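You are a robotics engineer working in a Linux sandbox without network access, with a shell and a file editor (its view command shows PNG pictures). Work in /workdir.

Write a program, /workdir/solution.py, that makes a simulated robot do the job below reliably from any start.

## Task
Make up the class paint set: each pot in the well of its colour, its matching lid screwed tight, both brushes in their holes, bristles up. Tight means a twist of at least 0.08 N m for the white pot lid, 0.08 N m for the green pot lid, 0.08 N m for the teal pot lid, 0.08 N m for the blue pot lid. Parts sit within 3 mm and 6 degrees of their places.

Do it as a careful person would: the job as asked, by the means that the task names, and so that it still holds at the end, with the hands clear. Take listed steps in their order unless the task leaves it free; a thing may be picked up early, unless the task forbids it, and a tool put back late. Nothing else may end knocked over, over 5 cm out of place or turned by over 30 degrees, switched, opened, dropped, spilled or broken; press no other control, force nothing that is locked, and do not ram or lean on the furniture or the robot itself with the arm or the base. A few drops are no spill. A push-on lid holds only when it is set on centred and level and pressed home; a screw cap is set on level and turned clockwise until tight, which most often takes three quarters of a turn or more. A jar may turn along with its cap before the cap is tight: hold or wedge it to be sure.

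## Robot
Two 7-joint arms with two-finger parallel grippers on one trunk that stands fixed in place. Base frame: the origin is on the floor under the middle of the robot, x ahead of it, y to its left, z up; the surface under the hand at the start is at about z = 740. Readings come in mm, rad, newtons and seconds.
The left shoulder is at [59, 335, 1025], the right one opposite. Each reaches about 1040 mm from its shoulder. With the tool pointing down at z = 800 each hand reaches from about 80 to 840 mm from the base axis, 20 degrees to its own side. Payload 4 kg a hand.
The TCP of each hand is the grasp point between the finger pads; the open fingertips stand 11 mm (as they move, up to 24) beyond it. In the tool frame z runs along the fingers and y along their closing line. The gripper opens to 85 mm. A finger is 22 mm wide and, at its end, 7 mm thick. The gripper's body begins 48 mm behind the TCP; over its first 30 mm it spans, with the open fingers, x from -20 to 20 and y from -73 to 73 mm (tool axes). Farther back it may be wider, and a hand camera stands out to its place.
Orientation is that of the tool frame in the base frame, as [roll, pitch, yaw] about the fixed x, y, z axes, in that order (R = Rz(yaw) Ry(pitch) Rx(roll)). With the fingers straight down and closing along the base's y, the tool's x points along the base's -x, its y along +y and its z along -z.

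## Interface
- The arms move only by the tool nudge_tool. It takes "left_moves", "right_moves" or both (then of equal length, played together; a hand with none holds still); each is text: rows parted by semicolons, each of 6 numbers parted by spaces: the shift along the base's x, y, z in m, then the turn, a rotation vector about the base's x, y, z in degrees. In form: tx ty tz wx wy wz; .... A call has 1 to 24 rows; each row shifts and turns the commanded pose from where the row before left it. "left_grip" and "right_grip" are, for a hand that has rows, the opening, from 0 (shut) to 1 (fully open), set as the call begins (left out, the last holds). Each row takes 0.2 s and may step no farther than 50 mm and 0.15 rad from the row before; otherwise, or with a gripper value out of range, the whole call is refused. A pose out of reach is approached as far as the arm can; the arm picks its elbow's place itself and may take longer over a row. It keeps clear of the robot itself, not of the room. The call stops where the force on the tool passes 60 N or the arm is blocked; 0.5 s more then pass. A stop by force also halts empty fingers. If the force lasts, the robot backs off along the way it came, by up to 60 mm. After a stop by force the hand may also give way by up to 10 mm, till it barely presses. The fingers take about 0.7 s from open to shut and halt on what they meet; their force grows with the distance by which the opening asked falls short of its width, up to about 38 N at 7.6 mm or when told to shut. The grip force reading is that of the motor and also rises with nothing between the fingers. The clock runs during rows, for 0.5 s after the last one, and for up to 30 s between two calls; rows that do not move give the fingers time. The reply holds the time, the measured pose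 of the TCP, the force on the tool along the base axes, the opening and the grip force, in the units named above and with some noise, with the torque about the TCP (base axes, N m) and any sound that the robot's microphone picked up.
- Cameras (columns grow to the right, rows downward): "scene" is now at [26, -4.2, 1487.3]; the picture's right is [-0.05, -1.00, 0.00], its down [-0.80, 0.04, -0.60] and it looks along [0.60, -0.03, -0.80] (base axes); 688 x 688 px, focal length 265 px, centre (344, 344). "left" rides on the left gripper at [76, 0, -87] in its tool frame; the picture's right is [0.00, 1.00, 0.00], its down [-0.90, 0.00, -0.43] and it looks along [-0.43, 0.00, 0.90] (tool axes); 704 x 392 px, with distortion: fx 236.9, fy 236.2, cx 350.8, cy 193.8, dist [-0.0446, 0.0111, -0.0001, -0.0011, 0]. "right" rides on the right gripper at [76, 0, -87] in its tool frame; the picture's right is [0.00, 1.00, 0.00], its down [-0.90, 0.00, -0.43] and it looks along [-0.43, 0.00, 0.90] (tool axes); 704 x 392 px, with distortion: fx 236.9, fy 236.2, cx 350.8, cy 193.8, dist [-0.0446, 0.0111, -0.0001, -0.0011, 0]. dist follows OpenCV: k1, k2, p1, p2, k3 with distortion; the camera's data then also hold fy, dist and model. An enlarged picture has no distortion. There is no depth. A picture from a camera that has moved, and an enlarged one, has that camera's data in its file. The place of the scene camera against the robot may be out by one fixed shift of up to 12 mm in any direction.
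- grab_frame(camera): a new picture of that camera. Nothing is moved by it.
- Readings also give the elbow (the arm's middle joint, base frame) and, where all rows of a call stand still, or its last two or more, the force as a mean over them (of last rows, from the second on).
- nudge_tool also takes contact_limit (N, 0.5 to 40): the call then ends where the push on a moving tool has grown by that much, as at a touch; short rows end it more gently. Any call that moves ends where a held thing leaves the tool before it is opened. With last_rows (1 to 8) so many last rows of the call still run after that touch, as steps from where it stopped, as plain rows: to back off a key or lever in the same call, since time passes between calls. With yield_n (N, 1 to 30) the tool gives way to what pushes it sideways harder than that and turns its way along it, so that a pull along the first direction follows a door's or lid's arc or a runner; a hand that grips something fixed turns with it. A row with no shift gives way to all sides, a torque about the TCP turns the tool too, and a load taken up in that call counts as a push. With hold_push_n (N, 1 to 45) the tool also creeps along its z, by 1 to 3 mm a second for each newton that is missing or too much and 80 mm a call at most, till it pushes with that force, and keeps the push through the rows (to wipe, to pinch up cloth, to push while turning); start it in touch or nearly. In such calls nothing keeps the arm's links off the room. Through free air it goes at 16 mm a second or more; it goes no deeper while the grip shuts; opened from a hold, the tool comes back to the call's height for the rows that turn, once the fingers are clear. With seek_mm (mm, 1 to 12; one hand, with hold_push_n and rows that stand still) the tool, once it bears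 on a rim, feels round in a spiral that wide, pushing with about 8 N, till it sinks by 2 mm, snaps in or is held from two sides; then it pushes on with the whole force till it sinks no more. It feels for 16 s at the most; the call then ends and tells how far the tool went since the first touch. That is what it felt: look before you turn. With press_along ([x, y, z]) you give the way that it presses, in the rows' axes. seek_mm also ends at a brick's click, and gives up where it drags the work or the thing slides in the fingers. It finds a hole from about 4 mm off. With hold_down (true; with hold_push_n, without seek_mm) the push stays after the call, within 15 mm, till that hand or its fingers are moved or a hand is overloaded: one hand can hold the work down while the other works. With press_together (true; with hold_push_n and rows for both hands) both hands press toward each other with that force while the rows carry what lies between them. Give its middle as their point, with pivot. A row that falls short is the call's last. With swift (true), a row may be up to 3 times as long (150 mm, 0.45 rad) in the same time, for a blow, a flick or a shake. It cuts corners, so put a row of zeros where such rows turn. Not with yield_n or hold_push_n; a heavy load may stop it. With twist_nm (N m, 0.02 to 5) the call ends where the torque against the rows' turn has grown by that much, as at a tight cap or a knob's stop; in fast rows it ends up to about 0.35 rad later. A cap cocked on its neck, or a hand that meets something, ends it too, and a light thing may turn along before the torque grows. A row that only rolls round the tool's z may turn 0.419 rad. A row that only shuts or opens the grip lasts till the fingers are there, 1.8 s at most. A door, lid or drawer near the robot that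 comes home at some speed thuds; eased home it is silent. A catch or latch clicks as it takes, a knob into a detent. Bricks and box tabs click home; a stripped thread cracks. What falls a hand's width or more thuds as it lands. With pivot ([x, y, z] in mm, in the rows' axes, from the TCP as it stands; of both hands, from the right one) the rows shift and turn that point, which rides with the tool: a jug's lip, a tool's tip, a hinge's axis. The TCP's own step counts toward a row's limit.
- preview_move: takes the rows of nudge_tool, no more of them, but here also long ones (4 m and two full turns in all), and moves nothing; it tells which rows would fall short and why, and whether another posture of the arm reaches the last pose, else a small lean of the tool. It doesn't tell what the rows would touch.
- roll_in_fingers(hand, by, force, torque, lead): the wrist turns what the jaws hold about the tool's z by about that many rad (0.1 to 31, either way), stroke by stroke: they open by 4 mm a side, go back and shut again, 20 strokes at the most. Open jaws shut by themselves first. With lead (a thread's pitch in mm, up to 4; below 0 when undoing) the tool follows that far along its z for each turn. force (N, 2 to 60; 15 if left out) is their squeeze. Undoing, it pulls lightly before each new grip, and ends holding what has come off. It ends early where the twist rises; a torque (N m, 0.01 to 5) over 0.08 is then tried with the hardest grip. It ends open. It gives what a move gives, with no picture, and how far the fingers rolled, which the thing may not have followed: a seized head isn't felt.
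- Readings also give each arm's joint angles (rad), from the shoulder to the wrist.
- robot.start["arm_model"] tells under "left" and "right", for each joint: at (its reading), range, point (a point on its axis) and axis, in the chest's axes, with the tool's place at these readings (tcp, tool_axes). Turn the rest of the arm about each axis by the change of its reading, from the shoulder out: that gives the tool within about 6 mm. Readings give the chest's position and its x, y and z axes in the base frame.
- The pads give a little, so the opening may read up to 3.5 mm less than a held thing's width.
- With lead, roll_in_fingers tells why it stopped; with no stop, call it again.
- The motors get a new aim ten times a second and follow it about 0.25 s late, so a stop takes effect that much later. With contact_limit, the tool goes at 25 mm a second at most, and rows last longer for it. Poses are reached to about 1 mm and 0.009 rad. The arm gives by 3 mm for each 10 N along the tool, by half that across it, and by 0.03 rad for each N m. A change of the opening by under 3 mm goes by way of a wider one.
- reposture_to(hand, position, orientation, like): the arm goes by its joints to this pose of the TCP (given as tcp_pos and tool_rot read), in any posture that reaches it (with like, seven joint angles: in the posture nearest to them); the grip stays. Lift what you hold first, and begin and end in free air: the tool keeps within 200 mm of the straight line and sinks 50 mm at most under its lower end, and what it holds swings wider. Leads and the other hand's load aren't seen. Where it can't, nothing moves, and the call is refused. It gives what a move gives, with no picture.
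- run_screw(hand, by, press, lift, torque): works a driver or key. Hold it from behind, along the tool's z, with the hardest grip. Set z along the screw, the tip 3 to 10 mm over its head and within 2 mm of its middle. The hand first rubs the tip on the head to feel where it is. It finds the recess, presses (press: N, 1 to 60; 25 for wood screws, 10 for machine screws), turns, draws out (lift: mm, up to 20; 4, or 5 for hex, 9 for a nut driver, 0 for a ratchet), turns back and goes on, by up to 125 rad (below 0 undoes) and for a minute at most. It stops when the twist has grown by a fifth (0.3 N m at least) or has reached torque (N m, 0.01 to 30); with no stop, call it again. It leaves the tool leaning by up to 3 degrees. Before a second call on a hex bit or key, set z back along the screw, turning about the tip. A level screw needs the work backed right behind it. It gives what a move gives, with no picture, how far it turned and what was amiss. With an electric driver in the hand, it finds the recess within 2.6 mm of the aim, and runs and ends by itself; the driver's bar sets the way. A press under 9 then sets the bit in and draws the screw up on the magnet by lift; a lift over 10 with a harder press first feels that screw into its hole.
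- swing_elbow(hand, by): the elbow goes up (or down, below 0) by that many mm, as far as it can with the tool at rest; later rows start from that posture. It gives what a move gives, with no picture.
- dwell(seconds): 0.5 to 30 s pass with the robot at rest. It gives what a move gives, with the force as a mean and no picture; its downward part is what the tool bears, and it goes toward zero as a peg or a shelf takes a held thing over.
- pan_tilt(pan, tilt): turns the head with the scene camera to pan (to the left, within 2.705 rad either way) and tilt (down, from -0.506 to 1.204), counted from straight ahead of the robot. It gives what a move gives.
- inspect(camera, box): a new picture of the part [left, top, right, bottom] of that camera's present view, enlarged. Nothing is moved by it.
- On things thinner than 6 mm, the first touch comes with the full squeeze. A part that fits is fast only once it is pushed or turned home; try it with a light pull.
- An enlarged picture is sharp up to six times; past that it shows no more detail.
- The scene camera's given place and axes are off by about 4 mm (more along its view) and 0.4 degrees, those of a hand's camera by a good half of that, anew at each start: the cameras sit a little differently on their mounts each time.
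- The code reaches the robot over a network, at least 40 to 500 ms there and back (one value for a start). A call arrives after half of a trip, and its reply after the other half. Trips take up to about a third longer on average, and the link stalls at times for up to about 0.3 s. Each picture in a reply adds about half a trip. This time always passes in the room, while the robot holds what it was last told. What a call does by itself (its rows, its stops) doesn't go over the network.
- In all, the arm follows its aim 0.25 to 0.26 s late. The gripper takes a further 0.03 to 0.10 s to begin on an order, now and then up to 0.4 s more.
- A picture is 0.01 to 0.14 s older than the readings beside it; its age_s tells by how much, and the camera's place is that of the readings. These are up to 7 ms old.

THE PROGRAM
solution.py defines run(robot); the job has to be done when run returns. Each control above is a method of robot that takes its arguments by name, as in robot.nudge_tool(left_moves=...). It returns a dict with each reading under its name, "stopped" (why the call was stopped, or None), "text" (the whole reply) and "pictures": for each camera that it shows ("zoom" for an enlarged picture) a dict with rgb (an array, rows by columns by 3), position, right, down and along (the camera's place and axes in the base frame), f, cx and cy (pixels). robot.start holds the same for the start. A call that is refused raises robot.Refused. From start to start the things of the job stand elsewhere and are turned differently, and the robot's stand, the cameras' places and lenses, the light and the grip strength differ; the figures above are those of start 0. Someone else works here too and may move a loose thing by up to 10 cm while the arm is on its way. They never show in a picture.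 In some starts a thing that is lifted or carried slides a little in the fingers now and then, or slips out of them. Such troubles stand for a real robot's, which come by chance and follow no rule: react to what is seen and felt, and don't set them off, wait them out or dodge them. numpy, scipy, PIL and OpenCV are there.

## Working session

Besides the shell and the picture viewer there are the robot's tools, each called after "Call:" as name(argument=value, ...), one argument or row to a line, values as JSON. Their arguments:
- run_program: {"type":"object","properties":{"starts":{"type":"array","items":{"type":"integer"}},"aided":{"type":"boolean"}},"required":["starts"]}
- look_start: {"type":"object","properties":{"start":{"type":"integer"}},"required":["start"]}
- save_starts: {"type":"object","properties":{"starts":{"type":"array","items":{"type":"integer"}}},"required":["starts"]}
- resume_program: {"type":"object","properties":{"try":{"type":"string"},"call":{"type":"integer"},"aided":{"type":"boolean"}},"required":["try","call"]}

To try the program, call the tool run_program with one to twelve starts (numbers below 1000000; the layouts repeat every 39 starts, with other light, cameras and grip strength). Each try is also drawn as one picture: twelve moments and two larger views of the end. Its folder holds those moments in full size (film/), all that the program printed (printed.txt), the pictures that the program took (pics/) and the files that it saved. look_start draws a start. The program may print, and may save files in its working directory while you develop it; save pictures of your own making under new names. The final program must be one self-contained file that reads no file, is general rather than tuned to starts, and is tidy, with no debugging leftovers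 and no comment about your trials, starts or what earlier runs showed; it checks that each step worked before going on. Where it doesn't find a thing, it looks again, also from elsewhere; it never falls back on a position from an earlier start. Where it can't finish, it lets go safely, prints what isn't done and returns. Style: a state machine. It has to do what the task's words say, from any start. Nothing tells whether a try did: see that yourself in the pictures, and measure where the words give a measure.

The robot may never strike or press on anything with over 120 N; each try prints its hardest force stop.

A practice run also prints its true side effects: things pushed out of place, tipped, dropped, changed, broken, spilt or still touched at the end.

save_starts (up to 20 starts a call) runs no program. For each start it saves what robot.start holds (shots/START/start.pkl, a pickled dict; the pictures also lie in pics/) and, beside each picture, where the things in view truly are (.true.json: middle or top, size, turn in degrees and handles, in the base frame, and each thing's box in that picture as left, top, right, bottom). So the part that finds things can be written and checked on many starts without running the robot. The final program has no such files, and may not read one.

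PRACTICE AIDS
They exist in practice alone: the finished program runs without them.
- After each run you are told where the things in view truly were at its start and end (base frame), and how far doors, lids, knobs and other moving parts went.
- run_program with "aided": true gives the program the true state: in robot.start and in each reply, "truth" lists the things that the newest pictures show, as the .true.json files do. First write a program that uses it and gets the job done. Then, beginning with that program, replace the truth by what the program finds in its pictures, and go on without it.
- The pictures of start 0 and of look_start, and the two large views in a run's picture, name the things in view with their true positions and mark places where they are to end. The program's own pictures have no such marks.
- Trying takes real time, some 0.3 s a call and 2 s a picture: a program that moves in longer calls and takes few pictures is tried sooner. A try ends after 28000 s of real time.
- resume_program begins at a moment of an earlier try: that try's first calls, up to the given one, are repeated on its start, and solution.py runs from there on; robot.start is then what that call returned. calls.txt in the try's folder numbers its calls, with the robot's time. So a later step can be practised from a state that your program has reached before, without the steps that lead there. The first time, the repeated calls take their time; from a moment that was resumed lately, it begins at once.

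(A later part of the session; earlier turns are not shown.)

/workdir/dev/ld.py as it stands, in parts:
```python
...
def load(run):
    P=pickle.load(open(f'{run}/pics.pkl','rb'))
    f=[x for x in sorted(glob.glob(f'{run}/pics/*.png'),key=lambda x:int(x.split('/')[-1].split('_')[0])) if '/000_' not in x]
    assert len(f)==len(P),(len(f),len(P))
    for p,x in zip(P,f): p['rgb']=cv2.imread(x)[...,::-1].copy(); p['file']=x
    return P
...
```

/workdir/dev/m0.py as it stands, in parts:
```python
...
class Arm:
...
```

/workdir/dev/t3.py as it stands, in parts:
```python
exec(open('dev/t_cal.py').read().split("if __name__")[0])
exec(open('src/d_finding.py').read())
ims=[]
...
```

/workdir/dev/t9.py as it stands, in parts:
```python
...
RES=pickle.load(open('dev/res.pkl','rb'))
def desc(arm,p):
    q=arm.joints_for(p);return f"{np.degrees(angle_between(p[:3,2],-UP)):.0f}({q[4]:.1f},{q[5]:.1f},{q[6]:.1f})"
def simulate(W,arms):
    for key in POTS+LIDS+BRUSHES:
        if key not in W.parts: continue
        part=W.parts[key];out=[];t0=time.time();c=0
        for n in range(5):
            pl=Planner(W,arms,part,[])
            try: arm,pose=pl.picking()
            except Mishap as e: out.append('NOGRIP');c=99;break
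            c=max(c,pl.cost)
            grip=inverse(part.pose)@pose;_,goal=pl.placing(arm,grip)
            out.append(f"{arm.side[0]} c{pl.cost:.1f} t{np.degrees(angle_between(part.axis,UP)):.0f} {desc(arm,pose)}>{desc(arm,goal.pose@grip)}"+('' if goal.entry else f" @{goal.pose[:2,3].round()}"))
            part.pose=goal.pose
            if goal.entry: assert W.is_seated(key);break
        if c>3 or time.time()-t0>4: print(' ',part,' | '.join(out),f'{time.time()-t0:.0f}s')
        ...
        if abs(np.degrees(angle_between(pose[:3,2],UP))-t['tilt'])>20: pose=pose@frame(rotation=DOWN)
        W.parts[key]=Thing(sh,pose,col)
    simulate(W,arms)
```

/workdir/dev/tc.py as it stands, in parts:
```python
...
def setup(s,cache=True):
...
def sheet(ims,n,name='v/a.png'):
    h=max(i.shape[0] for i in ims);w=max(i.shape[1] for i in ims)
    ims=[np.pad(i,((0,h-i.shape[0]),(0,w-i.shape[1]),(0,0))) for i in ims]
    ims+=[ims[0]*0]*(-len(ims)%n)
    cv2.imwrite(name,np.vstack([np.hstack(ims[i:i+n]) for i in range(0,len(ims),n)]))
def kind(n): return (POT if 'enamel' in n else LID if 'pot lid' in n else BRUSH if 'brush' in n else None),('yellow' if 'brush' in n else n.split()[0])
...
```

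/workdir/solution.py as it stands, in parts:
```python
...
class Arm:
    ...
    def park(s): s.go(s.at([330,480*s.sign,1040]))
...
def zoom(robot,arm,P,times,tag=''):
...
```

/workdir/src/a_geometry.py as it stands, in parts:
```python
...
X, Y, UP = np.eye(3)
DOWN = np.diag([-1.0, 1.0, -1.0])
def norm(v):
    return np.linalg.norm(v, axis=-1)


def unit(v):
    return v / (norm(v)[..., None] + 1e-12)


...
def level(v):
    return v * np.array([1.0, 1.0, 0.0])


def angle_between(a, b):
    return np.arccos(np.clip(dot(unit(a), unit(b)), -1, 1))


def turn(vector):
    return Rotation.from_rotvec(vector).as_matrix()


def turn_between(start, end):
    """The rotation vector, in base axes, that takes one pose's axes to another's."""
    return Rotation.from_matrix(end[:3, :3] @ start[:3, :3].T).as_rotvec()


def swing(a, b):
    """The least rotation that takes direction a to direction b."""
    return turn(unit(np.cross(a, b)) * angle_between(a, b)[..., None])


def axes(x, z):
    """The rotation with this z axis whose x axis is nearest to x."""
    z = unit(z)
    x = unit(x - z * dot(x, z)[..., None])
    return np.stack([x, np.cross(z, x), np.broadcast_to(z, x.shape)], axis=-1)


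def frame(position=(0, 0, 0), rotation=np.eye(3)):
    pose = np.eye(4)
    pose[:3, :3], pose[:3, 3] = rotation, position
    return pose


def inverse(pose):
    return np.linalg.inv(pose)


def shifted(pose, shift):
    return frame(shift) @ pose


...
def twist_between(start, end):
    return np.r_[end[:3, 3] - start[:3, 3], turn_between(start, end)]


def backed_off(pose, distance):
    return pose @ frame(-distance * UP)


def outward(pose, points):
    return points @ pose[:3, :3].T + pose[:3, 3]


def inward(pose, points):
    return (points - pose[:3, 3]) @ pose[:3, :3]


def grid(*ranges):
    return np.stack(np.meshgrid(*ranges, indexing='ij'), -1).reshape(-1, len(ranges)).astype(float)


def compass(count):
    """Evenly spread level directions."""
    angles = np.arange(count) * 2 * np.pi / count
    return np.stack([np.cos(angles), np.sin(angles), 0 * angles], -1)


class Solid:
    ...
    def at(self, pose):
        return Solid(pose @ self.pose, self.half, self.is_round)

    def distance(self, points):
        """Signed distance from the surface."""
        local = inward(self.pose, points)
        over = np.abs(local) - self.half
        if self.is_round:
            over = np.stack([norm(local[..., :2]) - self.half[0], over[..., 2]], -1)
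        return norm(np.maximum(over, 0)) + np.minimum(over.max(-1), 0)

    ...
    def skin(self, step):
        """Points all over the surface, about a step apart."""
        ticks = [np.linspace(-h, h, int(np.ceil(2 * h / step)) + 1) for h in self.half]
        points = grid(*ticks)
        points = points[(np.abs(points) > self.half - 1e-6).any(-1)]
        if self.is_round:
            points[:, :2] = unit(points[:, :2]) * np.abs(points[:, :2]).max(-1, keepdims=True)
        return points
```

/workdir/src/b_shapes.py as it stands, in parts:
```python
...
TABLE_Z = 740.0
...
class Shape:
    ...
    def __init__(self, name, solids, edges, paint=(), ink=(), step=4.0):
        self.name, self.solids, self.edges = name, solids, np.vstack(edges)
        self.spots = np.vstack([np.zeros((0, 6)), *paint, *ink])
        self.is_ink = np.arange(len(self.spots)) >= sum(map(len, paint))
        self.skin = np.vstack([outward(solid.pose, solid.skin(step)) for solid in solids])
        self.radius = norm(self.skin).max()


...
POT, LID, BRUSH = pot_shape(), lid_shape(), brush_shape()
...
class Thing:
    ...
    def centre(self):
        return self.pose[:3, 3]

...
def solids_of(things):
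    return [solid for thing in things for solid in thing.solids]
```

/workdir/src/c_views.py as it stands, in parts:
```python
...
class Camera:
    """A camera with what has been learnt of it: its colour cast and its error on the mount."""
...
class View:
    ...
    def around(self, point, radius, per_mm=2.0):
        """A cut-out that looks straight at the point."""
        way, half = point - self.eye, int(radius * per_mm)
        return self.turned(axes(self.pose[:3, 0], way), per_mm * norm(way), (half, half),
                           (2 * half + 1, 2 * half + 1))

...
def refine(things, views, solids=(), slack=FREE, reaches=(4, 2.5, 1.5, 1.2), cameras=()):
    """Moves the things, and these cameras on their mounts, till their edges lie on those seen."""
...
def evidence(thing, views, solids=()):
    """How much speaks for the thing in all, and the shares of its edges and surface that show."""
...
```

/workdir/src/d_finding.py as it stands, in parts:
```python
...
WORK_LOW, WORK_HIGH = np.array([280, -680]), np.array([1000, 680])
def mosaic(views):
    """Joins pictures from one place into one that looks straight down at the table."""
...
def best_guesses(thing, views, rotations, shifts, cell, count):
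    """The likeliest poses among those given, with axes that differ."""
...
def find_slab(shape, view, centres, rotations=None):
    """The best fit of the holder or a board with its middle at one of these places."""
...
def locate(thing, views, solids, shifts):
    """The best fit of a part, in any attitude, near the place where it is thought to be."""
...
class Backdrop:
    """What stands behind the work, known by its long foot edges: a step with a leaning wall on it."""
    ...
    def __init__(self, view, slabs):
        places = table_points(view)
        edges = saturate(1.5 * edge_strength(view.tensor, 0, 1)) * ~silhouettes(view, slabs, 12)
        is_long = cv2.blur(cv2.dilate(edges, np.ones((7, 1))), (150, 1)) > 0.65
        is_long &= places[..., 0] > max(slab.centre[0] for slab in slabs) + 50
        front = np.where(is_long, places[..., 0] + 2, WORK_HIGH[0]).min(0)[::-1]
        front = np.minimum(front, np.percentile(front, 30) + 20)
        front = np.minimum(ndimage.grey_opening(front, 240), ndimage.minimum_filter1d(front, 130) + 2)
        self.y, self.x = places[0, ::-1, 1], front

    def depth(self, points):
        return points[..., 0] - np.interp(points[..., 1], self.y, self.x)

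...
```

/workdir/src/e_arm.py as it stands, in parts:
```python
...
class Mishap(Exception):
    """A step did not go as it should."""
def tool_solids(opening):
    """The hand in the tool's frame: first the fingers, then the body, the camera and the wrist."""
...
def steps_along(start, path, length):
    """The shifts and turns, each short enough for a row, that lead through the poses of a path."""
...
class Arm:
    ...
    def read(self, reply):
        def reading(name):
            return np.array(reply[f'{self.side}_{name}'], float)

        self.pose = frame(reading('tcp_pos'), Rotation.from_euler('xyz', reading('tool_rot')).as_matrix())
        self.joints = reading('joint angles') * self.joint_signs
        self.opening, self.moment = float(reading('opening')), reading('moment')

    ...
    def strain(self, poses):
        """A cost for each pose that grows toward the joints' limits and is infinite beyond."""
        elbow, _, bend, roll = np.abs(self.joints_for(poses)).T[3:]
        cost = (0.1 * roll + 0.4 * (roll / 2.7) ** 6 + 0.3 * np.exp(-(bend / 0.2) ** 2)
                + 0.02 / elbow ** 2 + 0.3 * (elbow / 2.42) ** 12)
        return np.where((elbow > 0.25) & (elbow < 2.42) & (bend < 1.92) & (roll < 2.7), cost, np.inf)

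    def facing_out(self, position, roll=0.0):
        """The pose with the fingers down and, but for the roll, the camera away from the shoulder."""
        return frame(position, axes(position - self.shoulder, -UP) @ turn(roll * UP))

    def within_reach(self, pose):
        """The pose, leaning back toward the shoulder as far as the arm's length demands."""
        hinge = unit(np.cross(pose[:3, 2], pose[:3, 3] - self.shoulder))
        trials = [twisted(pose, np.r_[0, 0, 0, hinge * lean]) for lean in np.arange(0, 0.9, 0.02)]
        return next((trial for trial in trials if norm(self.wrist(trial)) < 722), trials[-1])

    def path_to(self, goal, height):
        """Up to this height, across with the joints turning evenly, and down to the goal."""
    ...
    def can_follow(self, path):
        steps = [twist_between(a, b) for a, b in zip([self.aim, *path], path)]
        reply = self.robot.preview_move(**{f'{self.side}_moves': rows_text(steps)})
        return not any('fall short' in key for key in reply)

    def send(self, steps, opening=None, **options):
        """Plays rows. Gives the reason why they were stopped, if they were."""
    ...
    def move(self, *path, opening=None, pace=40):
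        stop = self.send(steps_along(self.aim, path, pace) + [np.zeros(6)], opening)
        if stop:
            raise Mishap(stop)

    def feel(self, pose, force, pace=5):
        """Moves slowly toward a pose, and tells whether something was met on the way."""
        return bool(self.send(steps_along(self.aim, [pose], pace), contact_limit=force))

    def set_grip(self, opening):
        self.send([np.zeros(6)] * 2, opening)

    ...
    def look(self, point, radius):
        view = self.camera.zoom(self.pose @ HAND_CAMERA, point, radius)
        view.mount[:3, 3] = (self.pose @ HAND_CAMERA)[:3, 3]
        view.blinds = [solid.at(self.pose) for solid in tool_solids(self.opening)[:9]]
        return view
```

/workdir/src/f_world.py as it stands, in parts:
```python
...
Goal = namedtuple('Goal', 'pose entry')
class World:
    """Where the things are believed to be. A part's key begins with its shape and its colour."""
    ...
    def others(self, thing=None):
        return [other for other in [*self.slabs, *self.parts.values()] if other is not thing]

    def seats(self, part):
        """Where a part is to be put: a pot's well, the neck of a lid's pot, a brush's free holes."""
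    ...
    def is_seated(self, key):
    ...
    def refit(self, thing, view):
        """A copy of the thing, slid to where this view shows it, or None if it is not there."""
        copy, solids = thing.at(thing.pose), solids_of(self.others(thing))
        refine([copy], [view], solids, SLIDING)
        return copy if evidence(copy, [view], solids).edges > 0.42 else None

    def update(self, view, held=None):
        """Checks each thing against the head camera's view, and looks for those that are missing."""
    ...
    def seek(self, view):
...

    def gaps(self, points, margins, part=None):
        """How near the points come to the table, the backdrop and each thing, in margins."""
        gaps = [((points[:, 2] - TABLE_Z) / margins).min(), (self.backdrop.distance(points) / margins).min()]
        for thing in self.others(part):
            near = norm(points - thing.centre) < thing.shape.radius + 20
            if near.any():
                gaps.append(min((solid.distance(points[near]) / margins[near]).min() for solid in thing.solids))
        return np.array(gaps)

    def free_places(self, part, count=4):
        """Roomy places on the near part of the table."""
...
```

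```bash
cd /workdir && cat > src/g_planner.py <<'EOF'
# ---------------------------------------------------------------------------- choosing grips

PLAY = 9.0
MAX_TILT = np.radians(62)
REGRIP_COST = 2.0
BODY_CORNERS = np.vstack([solid.skin(60) for solid in tool_solids(45)[8:]])
SPINS = {shape: np.array([frame(rotation=axes(way, UP)) for way in compass(count)])
         for shape, count in ((POT, 4), (LID, 24), (BRUSH, 24))}


class Hold:
    """A way to hold a shape: across a width, with the pads on a zone, from several directions."""

    def __init__(self, width, standoff, zone, rotations, offsets):
        self.width, self.standoff = width, standoff
        self.grips = np.array([backed_off(frame(zone.mean(0), rotation), 20) for rotation in rotations])
        self.offsets = np.array([frame(offset) for offset in offsets])
        self.looseness = np.array([[self.pad_cost(inward(grip @ offset, zone)) for offset in self.offsets]
                                   for grip in self.grips])
        solids = tool_solids(width + PLAY) + tool_solids(width)[:2]
        tool = np.vstack([solid.skin(4 - min(solid.pose[2, 3], 0) / 16) for solid in solids])
        self.sweep = np.vstack([tool, tool[tool[:, 2] < -40][::2] - standoff * UP])
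        self.margins = np.interp(self.sweep[:, 2], (-100, 10), (5, 1.3))

    @staticmethod
    def pad_cost(zone):
        """The cost of a grip whose pads cover little of the zone, given in the tool's frame."""
        inset = np.minimum(11 - np.abs(zone[:, 0]), 23.5 - zone[:, 2])
        share = np.clip(inset / 4, 0, 1).mean()
        return 0.4 / share + 0.02 * abs(zone[:, 0].mean()) if share > 0.35 else np.inf


def crosswise(limit):
    """Tool axes that close along the part's y and come at it from up to this far off its top."""
    return [turn(Y * np.radians(lean)) @ DOWN for lean in range(-limit, limit + 1, 10)]


def lengthwise(ways):
    """Tool axes that close along the part's axis and come at it along these ways."""
    return [axes(np.cross(sign * UP, way), way) for way in ways for sign in (-1, 1)]


HOLDS = {
    POT: [Hold(36, 45, grid(range(-8, 9, 2), [0], range(-6, 13, 2)), crosswise(180),
               grid((-6, 0, 6), [0], (-4, 0, 4))),
          Hold(52, 45, compass(16) * 7, lengthwise(compass(24)[:6]), grid([0], [0], (1, 6)))],
    LID: [Hold(34, 40, grid([0], [0], range(-6, 7)), crosswise(180),
               grid((-8, -4, 0, 4, 8), [0], (-2, -0.5, 4))),
          Hold(13, 45, compass(16) * 7, lengthwise([X]), grid([0], [0], (1, 6)))],
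    BRUSH: [Hold(11.5, 80, grid([0], [0], range(12, 25)), crosswise(120), grid((-7, 0, 7), [0], (-1.5, 2)))]}

Pick = namedtuple('Pick', 'arm hold pose')


def resting_goals(part, places):
    """The part upright or on its side at each place, to be gripped anew."""
    rotations = [axes(UP, way) for way in compass(8)]
    rotations += [axes(way, UP) for way in compass(8)[:{POT: 2, LID: 1, BRUSH: 0}[part.shape]]]
    return [Goal(frame(place - UP * (part.shape.skin @ rotation[2]).min(), rotation), 0)
            for place in places for rotation in rotations]


class Planner:
    """Chooses how to take up one part and where to put it, so that it gets to its seat."""

    def __init__(self, world, arms, part, shunned):
        self.world, self.part, self.shunned = world, part, shunned
        self.goals = world.seats(part) + resting_goals(part, world.free_places(part))
        self.targets = np.array([goal.pose for goal in self.goals])[:, None] @ SPINS[part.shape]
        self.ways = [(arm, hold, *way) for arm in arms for hold in HOLDS[part.shape]
                     for way in zip(hold.grips, hold.looseness)]
        self.efforts = np.array([self.placing_costs(*way[:3]).min(1) for way in self.ways])
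        self.to_go = np.array([0.0 if goal.entry else 50.0 for goal in self.goals])
        for _ in range(3):
            onward = self.efforts + (self.efforts + self.to_go).min(1, keepdims=True)
            self.to_go = np.minimum(self.to_go, REGRIP_COST + onward.min(0))

    def awkwardness(self, arm, poses, max_slant=0.75):
        """What tool poses cost the arm, leaving aside the things on the table."""
        tilt, slant = angle_between(poses[..., :3, 2], -UP), np.abs(poses[..., 2, 1])
        is_fair = (tilt < MAX_TILT) & (slant < max_slant)
        fair, costs = poses[is_fair], np.where(is_fair, 0.6 * tilt ** 2 + 0.3 * tilt + 2 * slant ** 2, np.inf)
        if len(fair):
            lowest = (fair[:, 2, :3] @ BODY_CORNERS.T).min(1) + fair[:, 2, 3]
            costs[is_fair] += np.where(lowest > TABLE_Z + 6, arm.strain(fair), np.inf)
        for pose in [pose for owner, pose in self.shunned if owner is arm]:
            unlike = 2 * np.sum((fair - pose)[:, :3, :3] ** 2, (1, 2)) + (norm((fair - pose)[:, :3, 3]) / 30) ** 2
            costs[is_fair] += 1.5 * np.exp(-unlike)
        return costs

    def placing_costs(self, arm, hold, grip):
        """The awkwardness at each goal and spin. A part held by its ends cannot be seated."""
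        costs = self.awkwardness(arm, self.targets @ grip, 0.2)
        costs[[goal.entry > 0 and hold is not HOLDS[self.part.shape][0] for goal in self.goals]] = np.inf
        return costs

    def crowding(self, hold, pose):
        gaps = self.world.gaps(outward(pose, hold.sweep), hold.margins, self.part)
        return np.sum(2 * np.maximum(gaps ** -2.0 - 0.15, 0)) if gaps.min() > 1 else np.inf

    def roomiest(self, hold, poses, costs, limit):
        """The least cost under the limit once crowding is counted, and the index of that pose."""
        best = np.inf, None
        for index in zip(*np.unravel_index(np.argsort(costs, None)[:60], costs.shape)):
            if costs[index] + 0.05 >= min(limit, best[0]):
                break
            cost = costs[index] + self.crowding(hold, poses[index])
            best = (cost, index) if cost < best[0] else best
        return best

    def placing(self, arm, hold, grip, limit=np.inf):
        """The cost of the best place for the part in this grip, and that goal."""
        costs = self.placing_costs(arm, hold, grip) + self.to_go[:, None]
        cost, index = self.roomiest(hold, self.targets @ grip, costs, limit)
        return cost, index and Goal(self.targets[index], self.goals[index[0]].entry)

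    def picking(self):
        """The best way to take up the part, counting what it then takes to seat it."""
        spun, options, best, choice = self.part.pose @ SPINS[self.part.shape], [], np.inf, None
        for (arm, hold, grip, looseness), then in zip(self.ways, (self.efforts + self.to_go).min(1)):
            first = np.maximum(self.awkwardness(arm, spun @ grip),
                               arm.strain(spun @ backed_off(grip, hold.standoff)))
            options += [(first + loose, then, arm, hold, grip @ offset)
                        for offset, loose in zip(hold.offsets, looseness) if first.min() + loose + then < np.inf]
        for first, then, arm, hold, grip in sorted(options, key=lambda option: option[0].min() + option[1]):
            cost, index = self.roomiest(hold, spun @ grip, first, best - then)
            cost += self.placing(arm, hold, grip, best - cost)[0] if cost + then < best else np.inf
            if cost < best:
                best, choice = cost, Pick(arm, hold, spun[index] @ grip)
        if choice is None:
            raise Mishap('no grip clears the things round it')
        self.cost = best
        return choice


EOF
python - <<'EOF'
s=open('src/a_geometry.py').read()
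s=s.replace("""keepdims=True)
        return points""","""keepdims=True)
        return outward(self.pose, points)""")
open('src/a_geometry.py','w').write(s)
s=open('src/b_shapes.py').read()
s=s.replace("outward(solid.pose, solid.skin(step))","solid.skin(step)")
open('src/b_shapes.py','w').write(s)
s=open('src/f_world.py').read()
s=s.replace('''    def gaps(self''','''    def settle(self, part):
        """Evens out the measured pose of a part that stands or lies flat on the table or a slab."""
        ways = [UP, -UP, *(compass(4) if part.shape is POT else [unit(level(part.pose[2, :3]))])]
        top = part.pose[:3, :3] @ max(ways, key=lambda way: way @ part.pose[2, :3])
        flat = part.at(frame(part.centre, swing(top, UP) @ part.pose[:3, :3]))
        floor = max([TABLE_Z] + [2 * slab.centre[2] - TABLE_Z for slab in self.slabs
                                 if slab.solids[0].distance(np.r_[part.centre[:2], slab.centre[2]]) < 2])
        drop = flat.skin[:, 2].min() - floor
        if angle_between(top, UP) < np.radians(6) and abs(drop) < 3.5:
            part.pose = shifted(flat.pose, -drop * UP)

    def gaps(self''')
open('src/f_world.py','w').write(s)
s=open('dev/t9.py').read()
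s=s.replace("W.parts[key]=Thing(sh,pose,col)","W.parts[key]=Thing(sh,pose,col);W.settle(W.parts[key])").replace("arm,pose=pl.picking()","arm,hold,pose=pl.picking()").replace("pl.placing(arm,grip)","pl.placing(arm,hold,grip)").replace("{arm.side[0]} c","{arm.side[0]}{hold.width:.0f} c")
open('dev/t9.py','w').write(s)
EOF
python dev/t9.py
```

```text
7 10
  white pot l52 c5.3 t90 45(1.2,0.7,1.2)>45(0.7,1.0,0.3) @[410. 300.] | l36 c4.0 t90 0(-0.0,0.4,-0.1)>0(-0.0,0.4,-0.1) @[410. 300.] | l36 c4.0 t90 0(-0.0,0.4,-0.1)>0(-0.0,0.4,-0.1) @[410. 300.] | l36 c4.0 t90 0(-0.0,0.4,-0.1)>0(-0.0,0.4,-0.1) @[410. 300.] | l36 c4.0 t90 0(-0.0,0.4,-0.1)>0(-0.0,0.4,-0.1) @[410. 300.] 1s
10 10
14 10
  teal pot l52 c3.9 t90 0(-0.0,0.5,-1.0)>0(0.0,1.0,-0.2) @[ 410. -160.] | r36 c2.2 t90 30(-0.1,1.3,-0.2)>60(1.3,-1.0,-0.2) 0s
  white lid r34 c5.9 t180 50(-1.2,-0.9,-0.2)>40(-1.2,0.7,-0.8) @[410. 140.] | l34 c2.0 t90 40(-0.2,1.5,-0.2)>50(-0.4,-0.4,0.2) 3s
  green lid r34 c6.5 t180 50(-1.3,-0.8,0.3)>40(-1.2,0.7,-0.8) @[410. 140.] | l34 c2.0 t90 40(-0.2,1.5,-0.2)>50(0.2,-0.5,-0.1) 5s
20 10
  teal pot l36 c3.8 t25 25(0.4,0.4,-0.6)>50(-0.4,-0.7,0.1) @[ 410. -200.] | l36 c0.6 t0 0(0.0,1.1,-0.2)>0(0.0,0.6,-0.5) 0s
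21 10
  blue pot l52 c4.4 t90 15(-0.2,0.9,-2.2)>15(-0.1,0.8,-0.2) @[410. 220.] | r36 c2.2 t90 50(-1.2,-0.7,0.4)>40(0.9,0.9,0.9) 0s
27 10
  teal pot l36 c5.2 t90 30(-0.2,0.4,0.4)>30(0.1,-0.4,-0.0) @[410.   0.] | r36 c2.6 t90 50(0.8,1.3,0.6)>40(0.8,1.1,-2.2) 0s
29 10
  green pot l52 c3.9 t90 0(-0.0,0.5,-0.9)>0(-0.0,0.7,0.0) @[410.   0.] | r36 c2.3 t90 30(-0.0,1.6,-0.0)>60(0.2,-1.1,0.0) 0s
  green lid r34 c6.1 t180 50(0.9,1.3,-2.3)>40(-0.7,1.1,-0.7) @[410.  40.] | l34 c2.1 t90 30(0.0,1.5,0.1)>60(0.7,-0.9,-0.2) 3s
31 10
34 10
  teal lid NOGRIP 1s
35 10
  white pot l36 c4.8 t90 20(-0.2,0.5,0.4)>20(0.2,0.5,-0.5) @[ 410. -260.] | r36 c2.3 t90 30(0.4,1.0,0.4)>60(1.1,-1.0,-0.0) 0s
36 10
```

```bash
cd /workdir && cat > dev/t10.py <<'EOF'
exec(open('dev/t9.py').read().split("if __name__==")[0])
def world(s):
    P,C,th,m,T=setup(s)
    rb=types.SimpleNamespace(start=pickle.load(open(f'shots/{s}/start.pkl','rb')))
    arms=[Arm(rb,x) for x in('left','right')]
    W=World(m);nb=0
    for _,t,pose in [r for r in RES if r[0]==s]:
        sh,col=kind(t['name']);key=(sh,col)
        if sh is BRUSH: key=BRUSHES[nb];nb+=1
        W.parts[key]=Thing(sh,pose,col);W.settle(W.parts[key])
    return W,arms,P,C
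if __name__=='__main__':
    W,arms,P,C=world(7);part=W.parts[POTS[0]]
    pl=Planner(W,arms,part,[]);arm,hold,pose=pl.picking();part.pose=pl.placing(arm,hold,inverse(part.pose)@pose)[1].pose
    pl=Planner(W,arms,part,[]);print(part.axis)
    for (arm,hold,grip,lo),e in zip(pl.ways,pl.efforts):
        f=pl.awkwardness(arm,part.pose@SPINS[POT]@grip)
        if f.min()+e[0]<9: print(arm.side,f.min(),arm.strain(part.pose@SPINS[POT]@backed_off(grip,45))[f.argmin()],e[0],lo,np.array([pl.placing(arm,hold,grip@o)[0] for o in hold.offsets]))
    W,arms,P,C=world(34);part=W.parts[LID,'teal'];print(part.pose,W.backdrop.depth(part.skin).max())
    sheet([p['rgb'][...,::-1] for p in P if p['tag']=='teal pot lid'],2)
    pl=Planner(W,arms,part,[]);R=[]
    for (arm,hold,grip,lo) in pl.ways:
        f=pl.awkwardness(arm,part.pose@SPINS[LID]@grip)
        for i in np.nonzero(f<9)[0]:
            for o,l in zip(hold.offsets,lo):
                p=part.pose@SPINS[LID][i]@grip@o
                if l<9: g=W.gaps(outward(p,hold.sweep),hold.margins,part);R.append((g.min(),hold.width,p[:3,2],p[:3,1],o[:3,3],g))
    for r in sorted(R,key=lambda r:-r[0])[:5]: print(r)
EOF
python dev/t10.py
```

```text
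[1. 0. 0.]
left 0.736088511676477 0.022625251696672802 0.6264483628862485 [ inf 1.14 0.85  inf 0.76 0.56  inf 1.05 0.83] [0.83 2.64 2.64 0.63 0.63 2.63 0.65 0.65 0.65]
left 0.5160293108419045 0.016357068880071643 0.7550798381681207 [ inf 1.12 0.86  inf 0.77 0.56  inf 1.06 0.82] [2.82 2.86 2.86 0.76 1.04 2.81 0.76 0.75 0.75]
left 0.3352876368972717 0.013976412947575992 1.0223140709785021 [ inf 1.14 0.88  inf 0.76 0.56  inf 1.09 0.82] [3.11 3.11 3.1  1.03 1.78 3.1  1.02 1.02 1.02]
[[  -0.54    0.21    0.82  755.26]
 [   0.22    0.97   -0.1  -458.56]
 [  -0.82    0.12   -0.57  757.09]
 [   0.      0.      0.      1.  ]] -5.454597667386338
(np.float64(0.9554910684305572), 34, array([ 0.48,  0.14, -0.87]), array([0.34, 0.88, 0.33]), array([ 0.,  0., -2.]), array([ 1.99,  1.02,  5.81, 14.82,  0.96]))
(np.float64(0.9392941941560865), 34, array([ 0.33,  0.22, -0.92]), array([-0.34, -0.88, -0.33]), array([-8.,  0., -2.]), array([ 1.95,  0.94,  2.48, 17.73,  3.27]))
(np.float64(0.9251304667156696), 34, array([ 0.48,  0.14, -0.87]), array([-0.34, -0.88, -0.33]), array([ 0.,  0., -2.]), array([ 1.99,  1.02,  5.81, 14.82,  0.93]))
(np.float64(0.7837561237535303), 34, array([ 0.33,  0.22, -0.92]), array([-0.34, -0.88, -0.33]), array([-8. ,  0. , -0.5]), array([ 0.89,  0.78,  2.56, 17.68,  3.3 ]))
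(np.float64(0.4965649313747669), 34, array([ 0.48,  0.14, -0.87]), array([0.34, 0.88, 0.33]), array([ 4.,  0., -2.]), array([ 0.85,  3.51,  3.15, 14.44,  0.5 ]))
```

View /workdir/v/a.png

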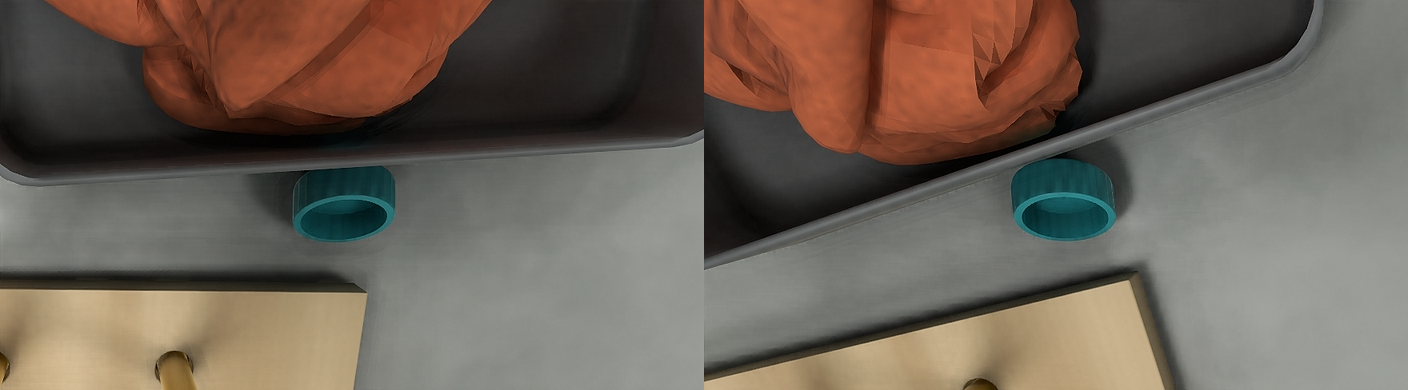

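```bash
cd /workdir && python - <<'EOF'
s=open('src/g_planner.py').read()
s=s[:s.index("    def placing(self")]+'''    def placing(self, arm, hold, grip, limit=np.inf):
        """The cost of the best goal for the part in this grip, and the index of goal and spin."""
        costs = self.placing_costs(arm, hold, grip) + self.to_go[:, None]
        return self.roomiest(hold, self.targets @ grip, costs, limit)

    def picking(self, pose):
        """The least cost of seating the part from this pose, and the pick to begin with."""
        spun, options, best = pose @ SPINS[self.part.shape], [], (np.inf, None)
        for (arm, hold, grip, looseness), then in zip(self.ways, (self.efforts + self.to_go).min(1)):
            first = np.maximum(self.awkwardness(arm, spun @ grip),
                               arm.strain(spun @ backed_off(grip, hold.standoff)))
            options += [(first + loose, then, arm, hold, grip @ offset)
                        for offset, loose in zip(hold.offsets, looseness) if first.min() + loose + then < np.inf]
        for first, then, arm, hold, grip in sorted(options, key=lambda option: option[0].min() + option[1]):
            cost, index = self.roomiest(hold, spun @ grip, first, best[0] - then)
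            cost += self.placing(arm, hold, grip, best[0] - cost)[0] if cost + then < best[0] else np.inf
            if cost < best[0]:
                best = cost, Pick(arm, hold, spun[index] @ grip)
        return best

    def destination(self, arm, hold, grip):
        """The best goal for the part in this grip. A resting place must leave room to go on from."""
        for _ in range(12):
            _, index = self.placing(arm, hold, grip)
            if index is None:
                raise Mishap('there is no room to put it down')
            goal = Goal(self.targets[index], self.goals[index[0]].entry)
            to_go = 0 if goal.entry else min(self.picking(goal.pose)[0] + REGRIP_COST - USUAL_GRIP_COST, 50)
            if to_go <= self.to_go[index[0]]:
                break
            self.to_go[index[0]] = to_go
        return goal

    def stroke(self):
        """The arm, and its poses in clockwise order, for one stroke of screwing a lid."""
        hold, best = HOLDS[LID][0], (np.inf, None, None)
        for arm, lean in itertools.product(self.arms, range(-30, 31, 10)):
            grip = frame(rotation=turn(Y * np.radians(lean)) @ DOWN) @ frame((lean / 4, 0, -20.5))
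            poses = frame(self.part.centre) @ SPINS[LID][::-1] @ grip
            costs = np.maximum(self.awkwardness(arm, poses), arm.strain(backed_off(poses, hold.standoff)))
            costs += [self.crowding(hold, pose) if cost < best[0] else 0 for pose, cost in zip(poses, costs)]
            for steps, first in itertools.product((3, 5, 7, 10), range(len(poses))):
                index = (first + np.arange(steps + 1)) % len(poses)
                best = min(best, (costs[index].max() + 4 / steps, arm, poses[index]), key=lambda way: way[0])
        if best[1] is None:
            raise Mishap('no hand has room to turn it')
        return best[1:]


'''
s=s.replace("REGRIP_COST = 2.0\n","REGRIP_COST, USUAL_GRIP_COST = 2.2, 1.2\n").replace("self.world, self.part, self.shunned = world, part, shunned","self.world, self.arms, self.part, self.shunned = world, arms, part, shunned")
s=s.replace("grid([0], [0], (1, 6)))","grid([0], [0], (1, 5)))")
s=s.replace("""                                   for grip in self.grips])
""","""                                   for grip in self.grips]) + 0.4 * abs(rotations[0][2, 1])
""")
open('src/g_planner.py','w').write(s)
s=open('src/d_finding.py').read()
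s=s.replace("places[..., 0] + 2, WORK_HIGH","places[..., 0] - 1, WORK_HIGH")
open('src/d_finding.py','w').write(s)
s=open('dev/t9.py').read()
s=s.replace("""            try: arm,hold,pose=pl.picking()
            except Mishap as e: out.append('NOGRIP');c=99;break
""","""            pl.cost,pk=pl.picking(part.pose)
            if pk is None: out.append('NOGRIP');c=99;break
            arm,hold,pose=pk
""").replace("_,goal=pl.placing(arm,hold,grip)","goal=pl.destination(arm,hold,grip)").replace("""        if c>3""","""        if part.shape is LID and c<99:
            a,ps=Planner(W,arms,part,[]).stroke()
            if len(ps)<11 or ps[0][2,2]>-.99: c=9;out.append(f'screw {a.side} {len(ps)} {desc(a,ps[0])}{desc(a,ps[-1])}')
        if c>3""")
open('dev/t9.py','w').write(s)
EOF
cat > src/h_job.py <<'EOF'
# -------------------------------------------------------------------------- the state machine

TIGHT_TWIST = 0.15
MAX_TRIES, MAX_MISHAPS = 12, 40
SAFE_Z = 960.0
LOCAL = np.array([10, 10, 1, 1e-5, 1e-5, 0.3])
IN_HAND = np.array([10, 1, 10, 0.02, 0.5, 0.02])


class Job:
    """Each state does one step, checks it, and gives the next state. A mishap leads to recover."""

    def __init__(self, robot):
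        self.robot, self.head = robot, Camera(robot, 'scene')
        self.arms = [Arm(robot, side) for side in ('left', 'right')]
        self.world = self.key = self.arm = self.hold = self.grip = self.goal = None
        self.tight, self.in_the_way, self.shunned = set(), set(), []
        self.tries, self.mishaps = Counter(), 0

    def run(self):
        state = self.set_up
        while state:
            try:
                state = state()
            except (Mishap, self.robot.Refused) as mishap:
                print(f'{state.__name__}, {name_of(self.key)}: {mishap}')
                self.mishaps += 1
                state = self.recover if self.mishaps < MAX_MISHAPS else self.finish

    # ---- states

    def set_up(self):
        """Finds the holder and the boards, and sets all three cameras right by them."""
        view = self.overview()
        self.world = World(view)
        holder, views = self.world.holder, [view]
        for arm in self.arms:
            for roll in (-1.4, 0, 1.4):
                self.travel(arm, viewpoint(arm, holder.centre, 65 * roll, roll))
                views.append(arm.look(holder.centre, 170).around(holder.centre, 190))
        nearby = holder.centre + grid(range(-32, 33, 2), range(-32, 33, 2), [0])
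        change = find_slab(HOLDER, views[2], nearby, holder.pose[None, :3, :3]).pose @ inverse(holder.pose)
        for slab in self.world.slabs:
            slab.pose = change @ slab.pose
        self.head.error = twist_between(np.eye(4), inverse(view.mount) @ change @ view.pose @ inverse(view.gaze))
        cameras = [self.head] + [arm.camera for arm in self.arms]
        refine(self.world.slabs, views, slack=SLIDING, reaches=(8, 5, 3, 1.5, 1.2, 1.2), cameras=cameras)
        if min(evidence(holder, [view]).edges for view in views) < 0.55:
            for camera in cameras:
                camera.error = np.zeros(6)
            self.world = None
            raise Mishap('the cameras disagree about the holder')
        self.world.backdrop = Backdrop(view, self.world.slabs)
        return self.survey

    def survey(self):
        """Looks over the table and chooses the next part: pots, then lids, then brushes."""
        self.world.update(self.overview(), self.part if self.grip is not None else None)
        if self.grip is not None:
            return self.carry
        due = [key for key in self.in_the_way if self.tries[key] < MAX_TRIES] or self.due()
        if not due:
            return self.finish
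        parts = self.world.parts
        self.key = min(due, key=lambda key: (self.tries[key] // 3, -parts[key].skin[:, 2].max() if key in parts else 0))
        self.tries[self.key] += 1
        return self.measure if self.key in parts else self.search

    def search(self):
        """Looks for a missing part with the hand cameras, from places all over the table."""
        if self.tries[self.key] % 3 == 0:
            self.world.ghosts.clear()
        middle = np.mean([slab.centre for slab in self.world.slabs], 0)
        for place in middle + grid([0], np.linspace(-400, 400, 5), [0])[::-1 if self.key in POTS else 1]:
            arm = self.nearest_arm(place)
            for way in (100 * X, -100 * X):
                self.travel(arm, viewpoint(arm, place + way, 0))
                self.world.seek(mosaic([arm.look(place + way, 200)]))
                if self.key in self.world.parts:
                    return self.measure
        raise Mishap('it is nowhere to be seen')

    def measure(self):
        """Finds the part's exact pose from two sides."""
        part, views = self.part, []
        arm = self.nearest_arm(part.centre)
        for aside in np.sign(arm.shoulder[1]) * np.array([80, -80]) + 25 * ((self.tries[self.key] % 3) - 1):
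            self.travel(arm, viewpoint(arm, part.centre, aside))
            views.append(arm.look(part.centre, part.shape.radius + 35))
        ticks = range(-16, 17, 2)
        seen = locate(part, views, solids_of(self.world.others(part)), grid(ticks, ticks, ticks))
        if seen.evidence.edges < 0.5:
            self.world.ghosts += [self.world.parts.pop(self.key)] * (part.colour == 'white')
            raise Mishap('it is not where it seemed to be')
        part.pose = seen.pose
        if self.world.is_seated(self.key):
            return self.screw if part.shape is LID else self.survey
        self.world.settle(part)
        return self.pick

    def pick(self):
        part = self.part
        self.tight.discard(self.key)
        _, choice = self.planner().picking(part.pose)
        if choice is None:
            self.clear_the_way()
            raise Mishap('no grip clears the things round it')
        arm, self.hold, pose = choice
        self.shunned.append((arm, pose))
        self.approach(arm, pose)
        grip = inverse(part.pose) @ arm.pose
        arm.set_grip(0)
        self.check_width()
        self.grip = grip
        self.shunned.pop()
        arm.move(shifted(arm.aim, 25 * UP), pace=9)
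        return self.carry

    def carry(self):
        """Sees how the part sits in the fingers, and takes it to its seat or to a resting place."""
        self.measure_grip()
        self.goal = self.planner().destination(self.arm, self.hold, self.grip)
        pose = self.goal.pose @ self.grip
        self.shunned.append((self.arm, pose))
        self.travel(self.arm, shifted(pose, (self.goal.entry + 18) * UP))
        self.shunned.pop()
        return self.insert if self.goal.entry else self.put_down

    def put_down(self):
        self.measure_grip()
        pose = self.goal.pose @ self.grip
        self.arm.move(shifted(pose, 8 * UP))
        self.arm.feel(shifted(pose, -4 * UP), 2.5, pace=1.5)
        if self.height_over(pose) > 4:
            self.shunned.append((self.arm, pose))
            raise Mishap('something is in its way')
        return self.release

    def insert(self):
        """Lowers the part into its seat, feeling for the way in if it lands on the rim."""
        arm, entry = self.arm, self.goal.entry
        for _ in range(4):
            self.measure_grip()
            pose = self.measure_holder() @ self.goal.pose @ self.grip
            arm.move(shifted(pose, (entry + 12) * UP))
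            arm.move(shifted(pose, (entry + 5) * UP))
            arm.feel(shifted(pose, -4 * UP), 3, pace=2)
            if self.height_over(pose) > entry / 2:
                arm.send([np.zeros(6)] * 4, seek_mm=3, hold_push_n=6, press_along=[0, 0, -1])
            if abs(self.height_over(pose)) < 2.5:
                return self.release
            arm.move(shifted(arm.pose, (entry + 18 - self.height_over(pose)) * UP), pace=9)
        self.shunned.append((arm, pose))
        raise Mishap('it does not go in')

    def release(self):
        self.check_width()
        self.part.pose, self.grip = self.goal.pose, None
        self.in_the_way.discard(self.key)
        self.let_go()
        return self.screw if self.part.shape is LID and self.goal.entry else self.survey

    def screw(self):
        """Turns the lid stroke by stroke, following the thread down, till the twist rises."""
        arm, stroke = self.planner().stroke()
        self.hold = HOLDS[LID][0]
        self.shunned.append((arm, stroke[0]))
        stroke = self.approach(arm, stroke[0]) @ stroke
        turned, angles = 0.0, np.arange(len(stroke)) * 2 * np.pi / len(SPINS[LID])
        while turned < 25:
            sunk = np.minimum(THREAD_LEAD * (turned + angles) / (2 * np.pi), THREAD_TRAVEL)
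            path = [shifted(pose, -depth * UP) for pose, depth in zip(stroke, sunk)]
            arm.set_grip(self.hold.width - 4 if turned < 12 else 0)
            self.check_width()
            start = arm.pose
            stop = arm.send(steps_along(arm.aim, path[1:], 40), twist_nm=TIGHT_TWIST)
            turned += norm(turn_between(start, arm.pose))
            if stop:
                twist = arm.moment[2]
                self.let_go()
                self.part.pose = shifted(self.world.seats(self.part)[0].pose, -THREAD_TRAVEL * UP)
                self.tight.add(self.key)
                self.shunned.pop()
                return self.survey
            arm.set_grip(self.hold.width + PLAY)
            arm.move(*shifted(stroke[-2::-1], -sunk[-1] * UP))
        raise Mishap('it does not get tight')

    def recover(self):
        """Gets the hand clear, keeping hold of what it still holds."""
        if self.grip is not None and abs(self.arm.opening - self.hold.width) > 4:
            del self.world.parts[self.key]
            self.grip = None
        if self.grip is None and self.hold and self.arm.pose[2, 3] < SAFE_Z - 50:
            self.let_go()
        return self.survey if self.world else self.set_up

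    def finish(self):
        for key in POTS + LIDS + BRUSHES:
            if not (self.world and self.is_done(key)):
                print(f'Not done: {name_of(key)}')

    # ---- steps that the states share

    @property
    def part(self):
        return self.world.parts[self.key]

    def is_done(self, key):
        return self.world.is_seated(key) and (key not in LIDS or key in self.tight)

    def due(self):
        """The parts of the first step of the job that can still be worked on."""
        lids = [lid for pot, lid in zip(POTS, LIDS) if self.is_done(pot)]
        steps = [[key for key in keys if not self.is_done(key) and self.tries[key] < MAX_TRIES]
                 for keys in (POTS, lids, BRUSHES)]
        return next((keys for keys in steps if keys), [])

    def clear_the_way(self):
        """Has the nearest loose neighbour of the part dealt with first."""
        gaps = {key: norm(level(other.centre - self.part.centre)) for key, other in self.world.parts.items()
                if key != self.key and not self.world.is_seated(key)}
        self.in_the_way = {key for key, gap in gaps.items() if gap == min(130, *gaps.values())}

    def planner(self):
        may_seat = self.key not in self.in_the_way or self.key in self.due()
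        return Planner(self.world, self.arms, self.part, self.shunned, may_seat)

    def nearest_arm(self, point):
        return min(self.arms, key=lambda arm: norm(point - arm.shoulder))

    def overview(self):
        for arm in self.arms:
            arm.park()
        return mosaic([self.head.zoom(self.head.wide.mount, np.array([590, y, TABLE_Z]), 280)
                       for y in (0, 400, -400)])

    def travel(self, arm, goal):
        """Takes a hand to a pose over everything between; with a load, no higher than need be."""
        for other in self.arms:
            if other is not arm:
                other.park()
        self.arm, path = arm, arm.path_to(goal, SAFE_Z)
        if self.grip is not None:
            points = np.vstack([self.hold.sweep[::3], inward(self.grip, self.part.shape.skin)])
            for height in range(800, 1061, 20):
                path = arm.path_to(goal, height)
                crossing = itertools.accumulate(steps_along(path[1], path[2:-2], 15), twisted, initial=path[1])
                if all(self.world.gaps(outward(pose, points), np.ones(len(points)), self.part).min() > 14
                       for pose in crossing):
                    break
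        if not arm.can_follow(path):
            raise Mishap('the arm cannot get there')
        arm.move(*path, pace=40 if self.grip is None else 30)

    def approach(self, arm, pose):
        """Brings the open fingers round the part, after a last look. Gives the correction made."""
        self.travel(arm, backed_off(pose, self.hold.standoff))
        part, opening = self.part, self.hold.width + PLAY
        seen = self.world.refit(part, arm.look(part.centre, part.shape.radius + 15).around(part.centre, 80))
        if seen is None or norm(seen.centre - part.centre) > 5:
            del self.world.parts[self.key]
            raise Mishap('it has moved')
        change = frame(seen.centre - part.centre)
        part.pose, pose = change @ part.pose, change @ pose
        arm.move(backed_off(pose, self.hold.standoff), opening=opening)
        if arm.feel(pose, 4) and norm((arm.pose - pose)[:3, 3]) > 2:
            raise Mishap('the hand met something')
        return change

    def let_go(self):
        self.arm.set_grip(self.hold.width + PLAY)
        self.arm.move(backed_off(self.arm.pose, self.hold.standoff), pace=12)

    def check_width(self):
        if abs(self.arm.opening - self.hold.width) > 4:
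            raise Mishap('it is not in the fingers')

    def height_over(self, pose):
        return self.arm.pose[2, 3] - pose[2, 3]

    def measure_grip(self):
        """Sees how the part sits in the fingers, in which it may have slid or swung."""
        self.check_width()
        arm, held = self.arm, self.part.at(inverse(self.grip))
        view = arm.look(outward(arm.pose, held.centre), held.shape.radius + 15)
        view.mount = inverse(arm.pose) @ view.mount
        view.blinds = [blind.at(inverse(arm.pose)) for blind in view.blinds]
        view = view.around(held.centre, held.shape.radius + 25, 3)
        pads = 12 * UP
        guesses = [held]
        for lean in np.radians(range(-24, 25, 6)):
            swung = held.at(frame(pads, turn(lean * Y)) @ shifted(held.pose, -pads))
            guesses += best_guesses(swung, [view], swung.pose[None, :3, :3],
                                    grid(range(-12, 13, 2), [0], range(-4, 13, 2)), 2, 1)
        for guess in guesses:
            refine([guess], [view], slack=IN_HAND, reaches=(4, 2.5, 1.5, 1, 1))
        gains = [evidence(guess, [view]).gain * (1.1 if guess is held else 1) for guess in guesses]
        self.grip = inverse(guesses[np.argmax(gains)].pose)
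        self.part.pose = arm.pose @ inverse(self.grip)

    def measure_holder(self):
        """The change from where the holder is thought to be to where this hand's camera sees it."""
        holder = self.world.holder
        place = np.r_[self.goal.pose[:2, 3], TABLE_Z + 28]
        view, seen = self.arm.look(place, 110).around(place, 150), holder.at(holder.pose)
        solids = solids_of(self.world.others(holder))
        refine([seen], [view], solids, LOCAL)
        if evidence(seen, [view], solids).edges < 0.5:
            raise Mishap('the holder has moved')
        return seen.pose @ inverse(holder.pose)


def name_of(key):
    return f'{key[1]} {key[0].name}' if key else 'the table'


def viewpoint(arm, point, aside, roll=0.0):
    """A pose above everything from which the hand's camera sees a point, this far from its side."""
    out = unit(level(point - arm.shoulder))
    position = level(point + aside * np.cross(UP, out) - 50 * out) + SAFE_Z * UP
    return arm.within_reach(arm.facing_out(position, -roll))


def run(robot):
    Job(robot).run()
EOF
python - <<'EOF'
s=open('/workdir/src/g_planner.py').read()
s=s.replace("def __init__(self, world, arms, part, shunned):","def __init__(self, world, arms, part, shunned, may_seat=True):").replace("world.seats(part) + resting","world.seats(part) * may_seat + resting")
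open('/workdir/src/g_planner.py','w').write(s)
EOF
cat > dev/tail.py <<'EOF'


# ======================= DEV ONLY
import pickle as _pk, time as _time, traceback as _tb
np.set_printoptions(precision=2, suppress=True, linewidth=220)
_L=[];_T=[0.];_PICS=[];_J=[None]
def log(*a): _L.append(f'{_T[0]:6.1f} '+' '.join(str(x) for x in a))
def _tw(a,b):
    t=twist_between(a,b);return np.r_[t[:3],np.degrees(t[3:])].round(1)
class _R:
    def __init__(s,r): s._r=r;s.start=r.start;s.Refused=r.Refused;s.n=0
    def __getattr__(s,name):
        f=getattr(s._r,name)
        def g(**k):
            s.n+=1
            try: r=f(**k)
            except s.Refused as e: log('  REFUSED',name,e);raise
            _T[0]=r.get('time_s',_T[0])
            if name=='inspect':
                j=_J[0];p={x:v for x,v in r['pictures']['zoom'].items() if x!='rgb'}
                a={a.side:a for a in j.arms}.get(k['camera'])
                p.update(cam=k['camera'],t=_T[0],tool=a and a.pose,opening=a and a.opening,truth=r.get('truth'),state=_J[1:][-1],key=name_of(j.key),grip=j.grip,
                  errors=[c.error for c in [j.head]+[a.camera for a in j.arms]],things=[(t.shape.name,t.colour,t.pose) for t in j.world.others()] if j.world else [])
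                _PICS.append(p)
            elif name=='preview_move':
                for x in r:
                    if 'short' in x: log('  PREVIEW',x,r[x])
            else:
                side=k.get('hand') or [x for x in ('left','right') if x+'_moves' in k][0]
                o={x:(round(v,2) if isinstance(v,float) else v) for x,v in k.items() if 'moves' not in x and x not in('like','position','orientation','hand')}
                log(f'  #{s.n}',side[0],name[:5],o or '',np.array(r[side+'_tcp_pos']),'F',np.array(r[side+'_wrist_force']),'Mz',r[side+'_moment'][2],'op',r[side+'_opening'],r[side+'_gripper_force'],'q',np.array(r[side+'_joint angles']).round(1),(r['stopped'] or '')[:110],*[f'{x}: {r[x]}' for x in r if 'reach' in x or 'sound' in x or 'heard' in x or 'went' in x])
            return r
        return g
def _wrap(cls,name,after=None,before=None):
    f=getattr(cls,name)
    def g(self,*a,**k):
        b=before(self,*a,**k) if before else None
        try: r=f(self,*a,**k)
        except Mishap as e: log('MISHAP',name,e);raise
        if after: after(self,r,b,*a)
        return r
    g.__name__=name;setattr(cls,name,g)
for _n in 'set_up survey search measure pick carry put_down insert release screw recover finish'.split():
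    _wrap(Job,_n,before=lambda s,n=_n:(_J.append(n),log('STATE',n,name_of(s.key),'pic',len(_PICS))))
_wrap(Job,'measure',lambda s,r,b:log(' measured',s.part,s.part.centre,s.part.axis))
_wrap(Job,'set_up',lambda s,r,b:log(' holder',s.world.holder.centre,[c.error*[1,1,1,57,57,57] for c in [s.head]+[a.camera for a in s.arms]]))
_wrap(Job,'measure_grip',lambda s,r,b:log(' in hand',_tw(inverse(b),inverse(s.grip))),lambda s:s.grip)
_wrap(Job,'measure_holder',lambda s,r,b:log(' holder seen',_tw(s.goal.pose,r@s.goal.pose),'target',(r@s.goal.pose@s.grip)[:3,3],'tool z',(s.goal.pose@s.grip)[:3,2]))
_wrap(Job,'approach',lambda s,r,b,arm,pose:log(' approach fix',r[:3,3],'err',_tw(r@pose,arm.pose),'tool z',pose[:3,2],'w',s.hold.width))
def _upd(s,r,b,*a):
    for k in POTS+LIDS+BRUSHES:
        if k not in s.parts: log(' missing',name_of(k))
        elif b.get(k) is not s.parts[k]: log(' found',s.parts[k],s.parts[k].centre,s.parts[k].axis,np.array(s.parts[k].evidence))
_wrap(World,'seek',_upd,lambda s,*a:dict(s.parts))
_wrap(World,'move_slab',None,lambda s,slab,pose:log(' slab moved',slab,_tw(slab.pose,pose)))
def run(robot):
    try:
        _J[0]=Job(_R(robot));_J[0].run()
    except Exception: log(_tb.format_exc());print(_tb.format_exc()[-400:])
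    open('log.txt','w').write('\n'.join(_L)+'\n');_pk.dump(_PICS,open('pics.pkl','wb'))
EOF
cat > build.sh <<'EOF'
#!/bin/bash
# build.sh [dev]
cd /workdir; cat src/*.py > solution.py
[ "$1" = dev ] && cat dev/tail.py ${2:+dev/$2.py} >> solution.py
python -c "import solution" && wc -l solution.py
EOF
chmod +x build.sh; ./build.sh dev; python dev/t9.py 7 31 34 10
```

```text
1577 solution.py
7 10
  white pot r52 c6.0 t90 60(0.2,-0.5,-0.1)>30(-0.2,1.1,-0.3) @[ 410. -260.] | r36 c2.3 t90 30(0.4,1.0,0.4)>60(-1.0,-0.9,0.2) 0s
31 10
  white lid r34 c1.2 t0 10(0.1,0.7,-0.6)>10(0.0,1.2,-0.1) | screw right 8 10(0.1,1.4,-1.0)10(-0.1,1.4,1.0) 1s
34 10
  teal lid NOGRIP 1s
10 10
```

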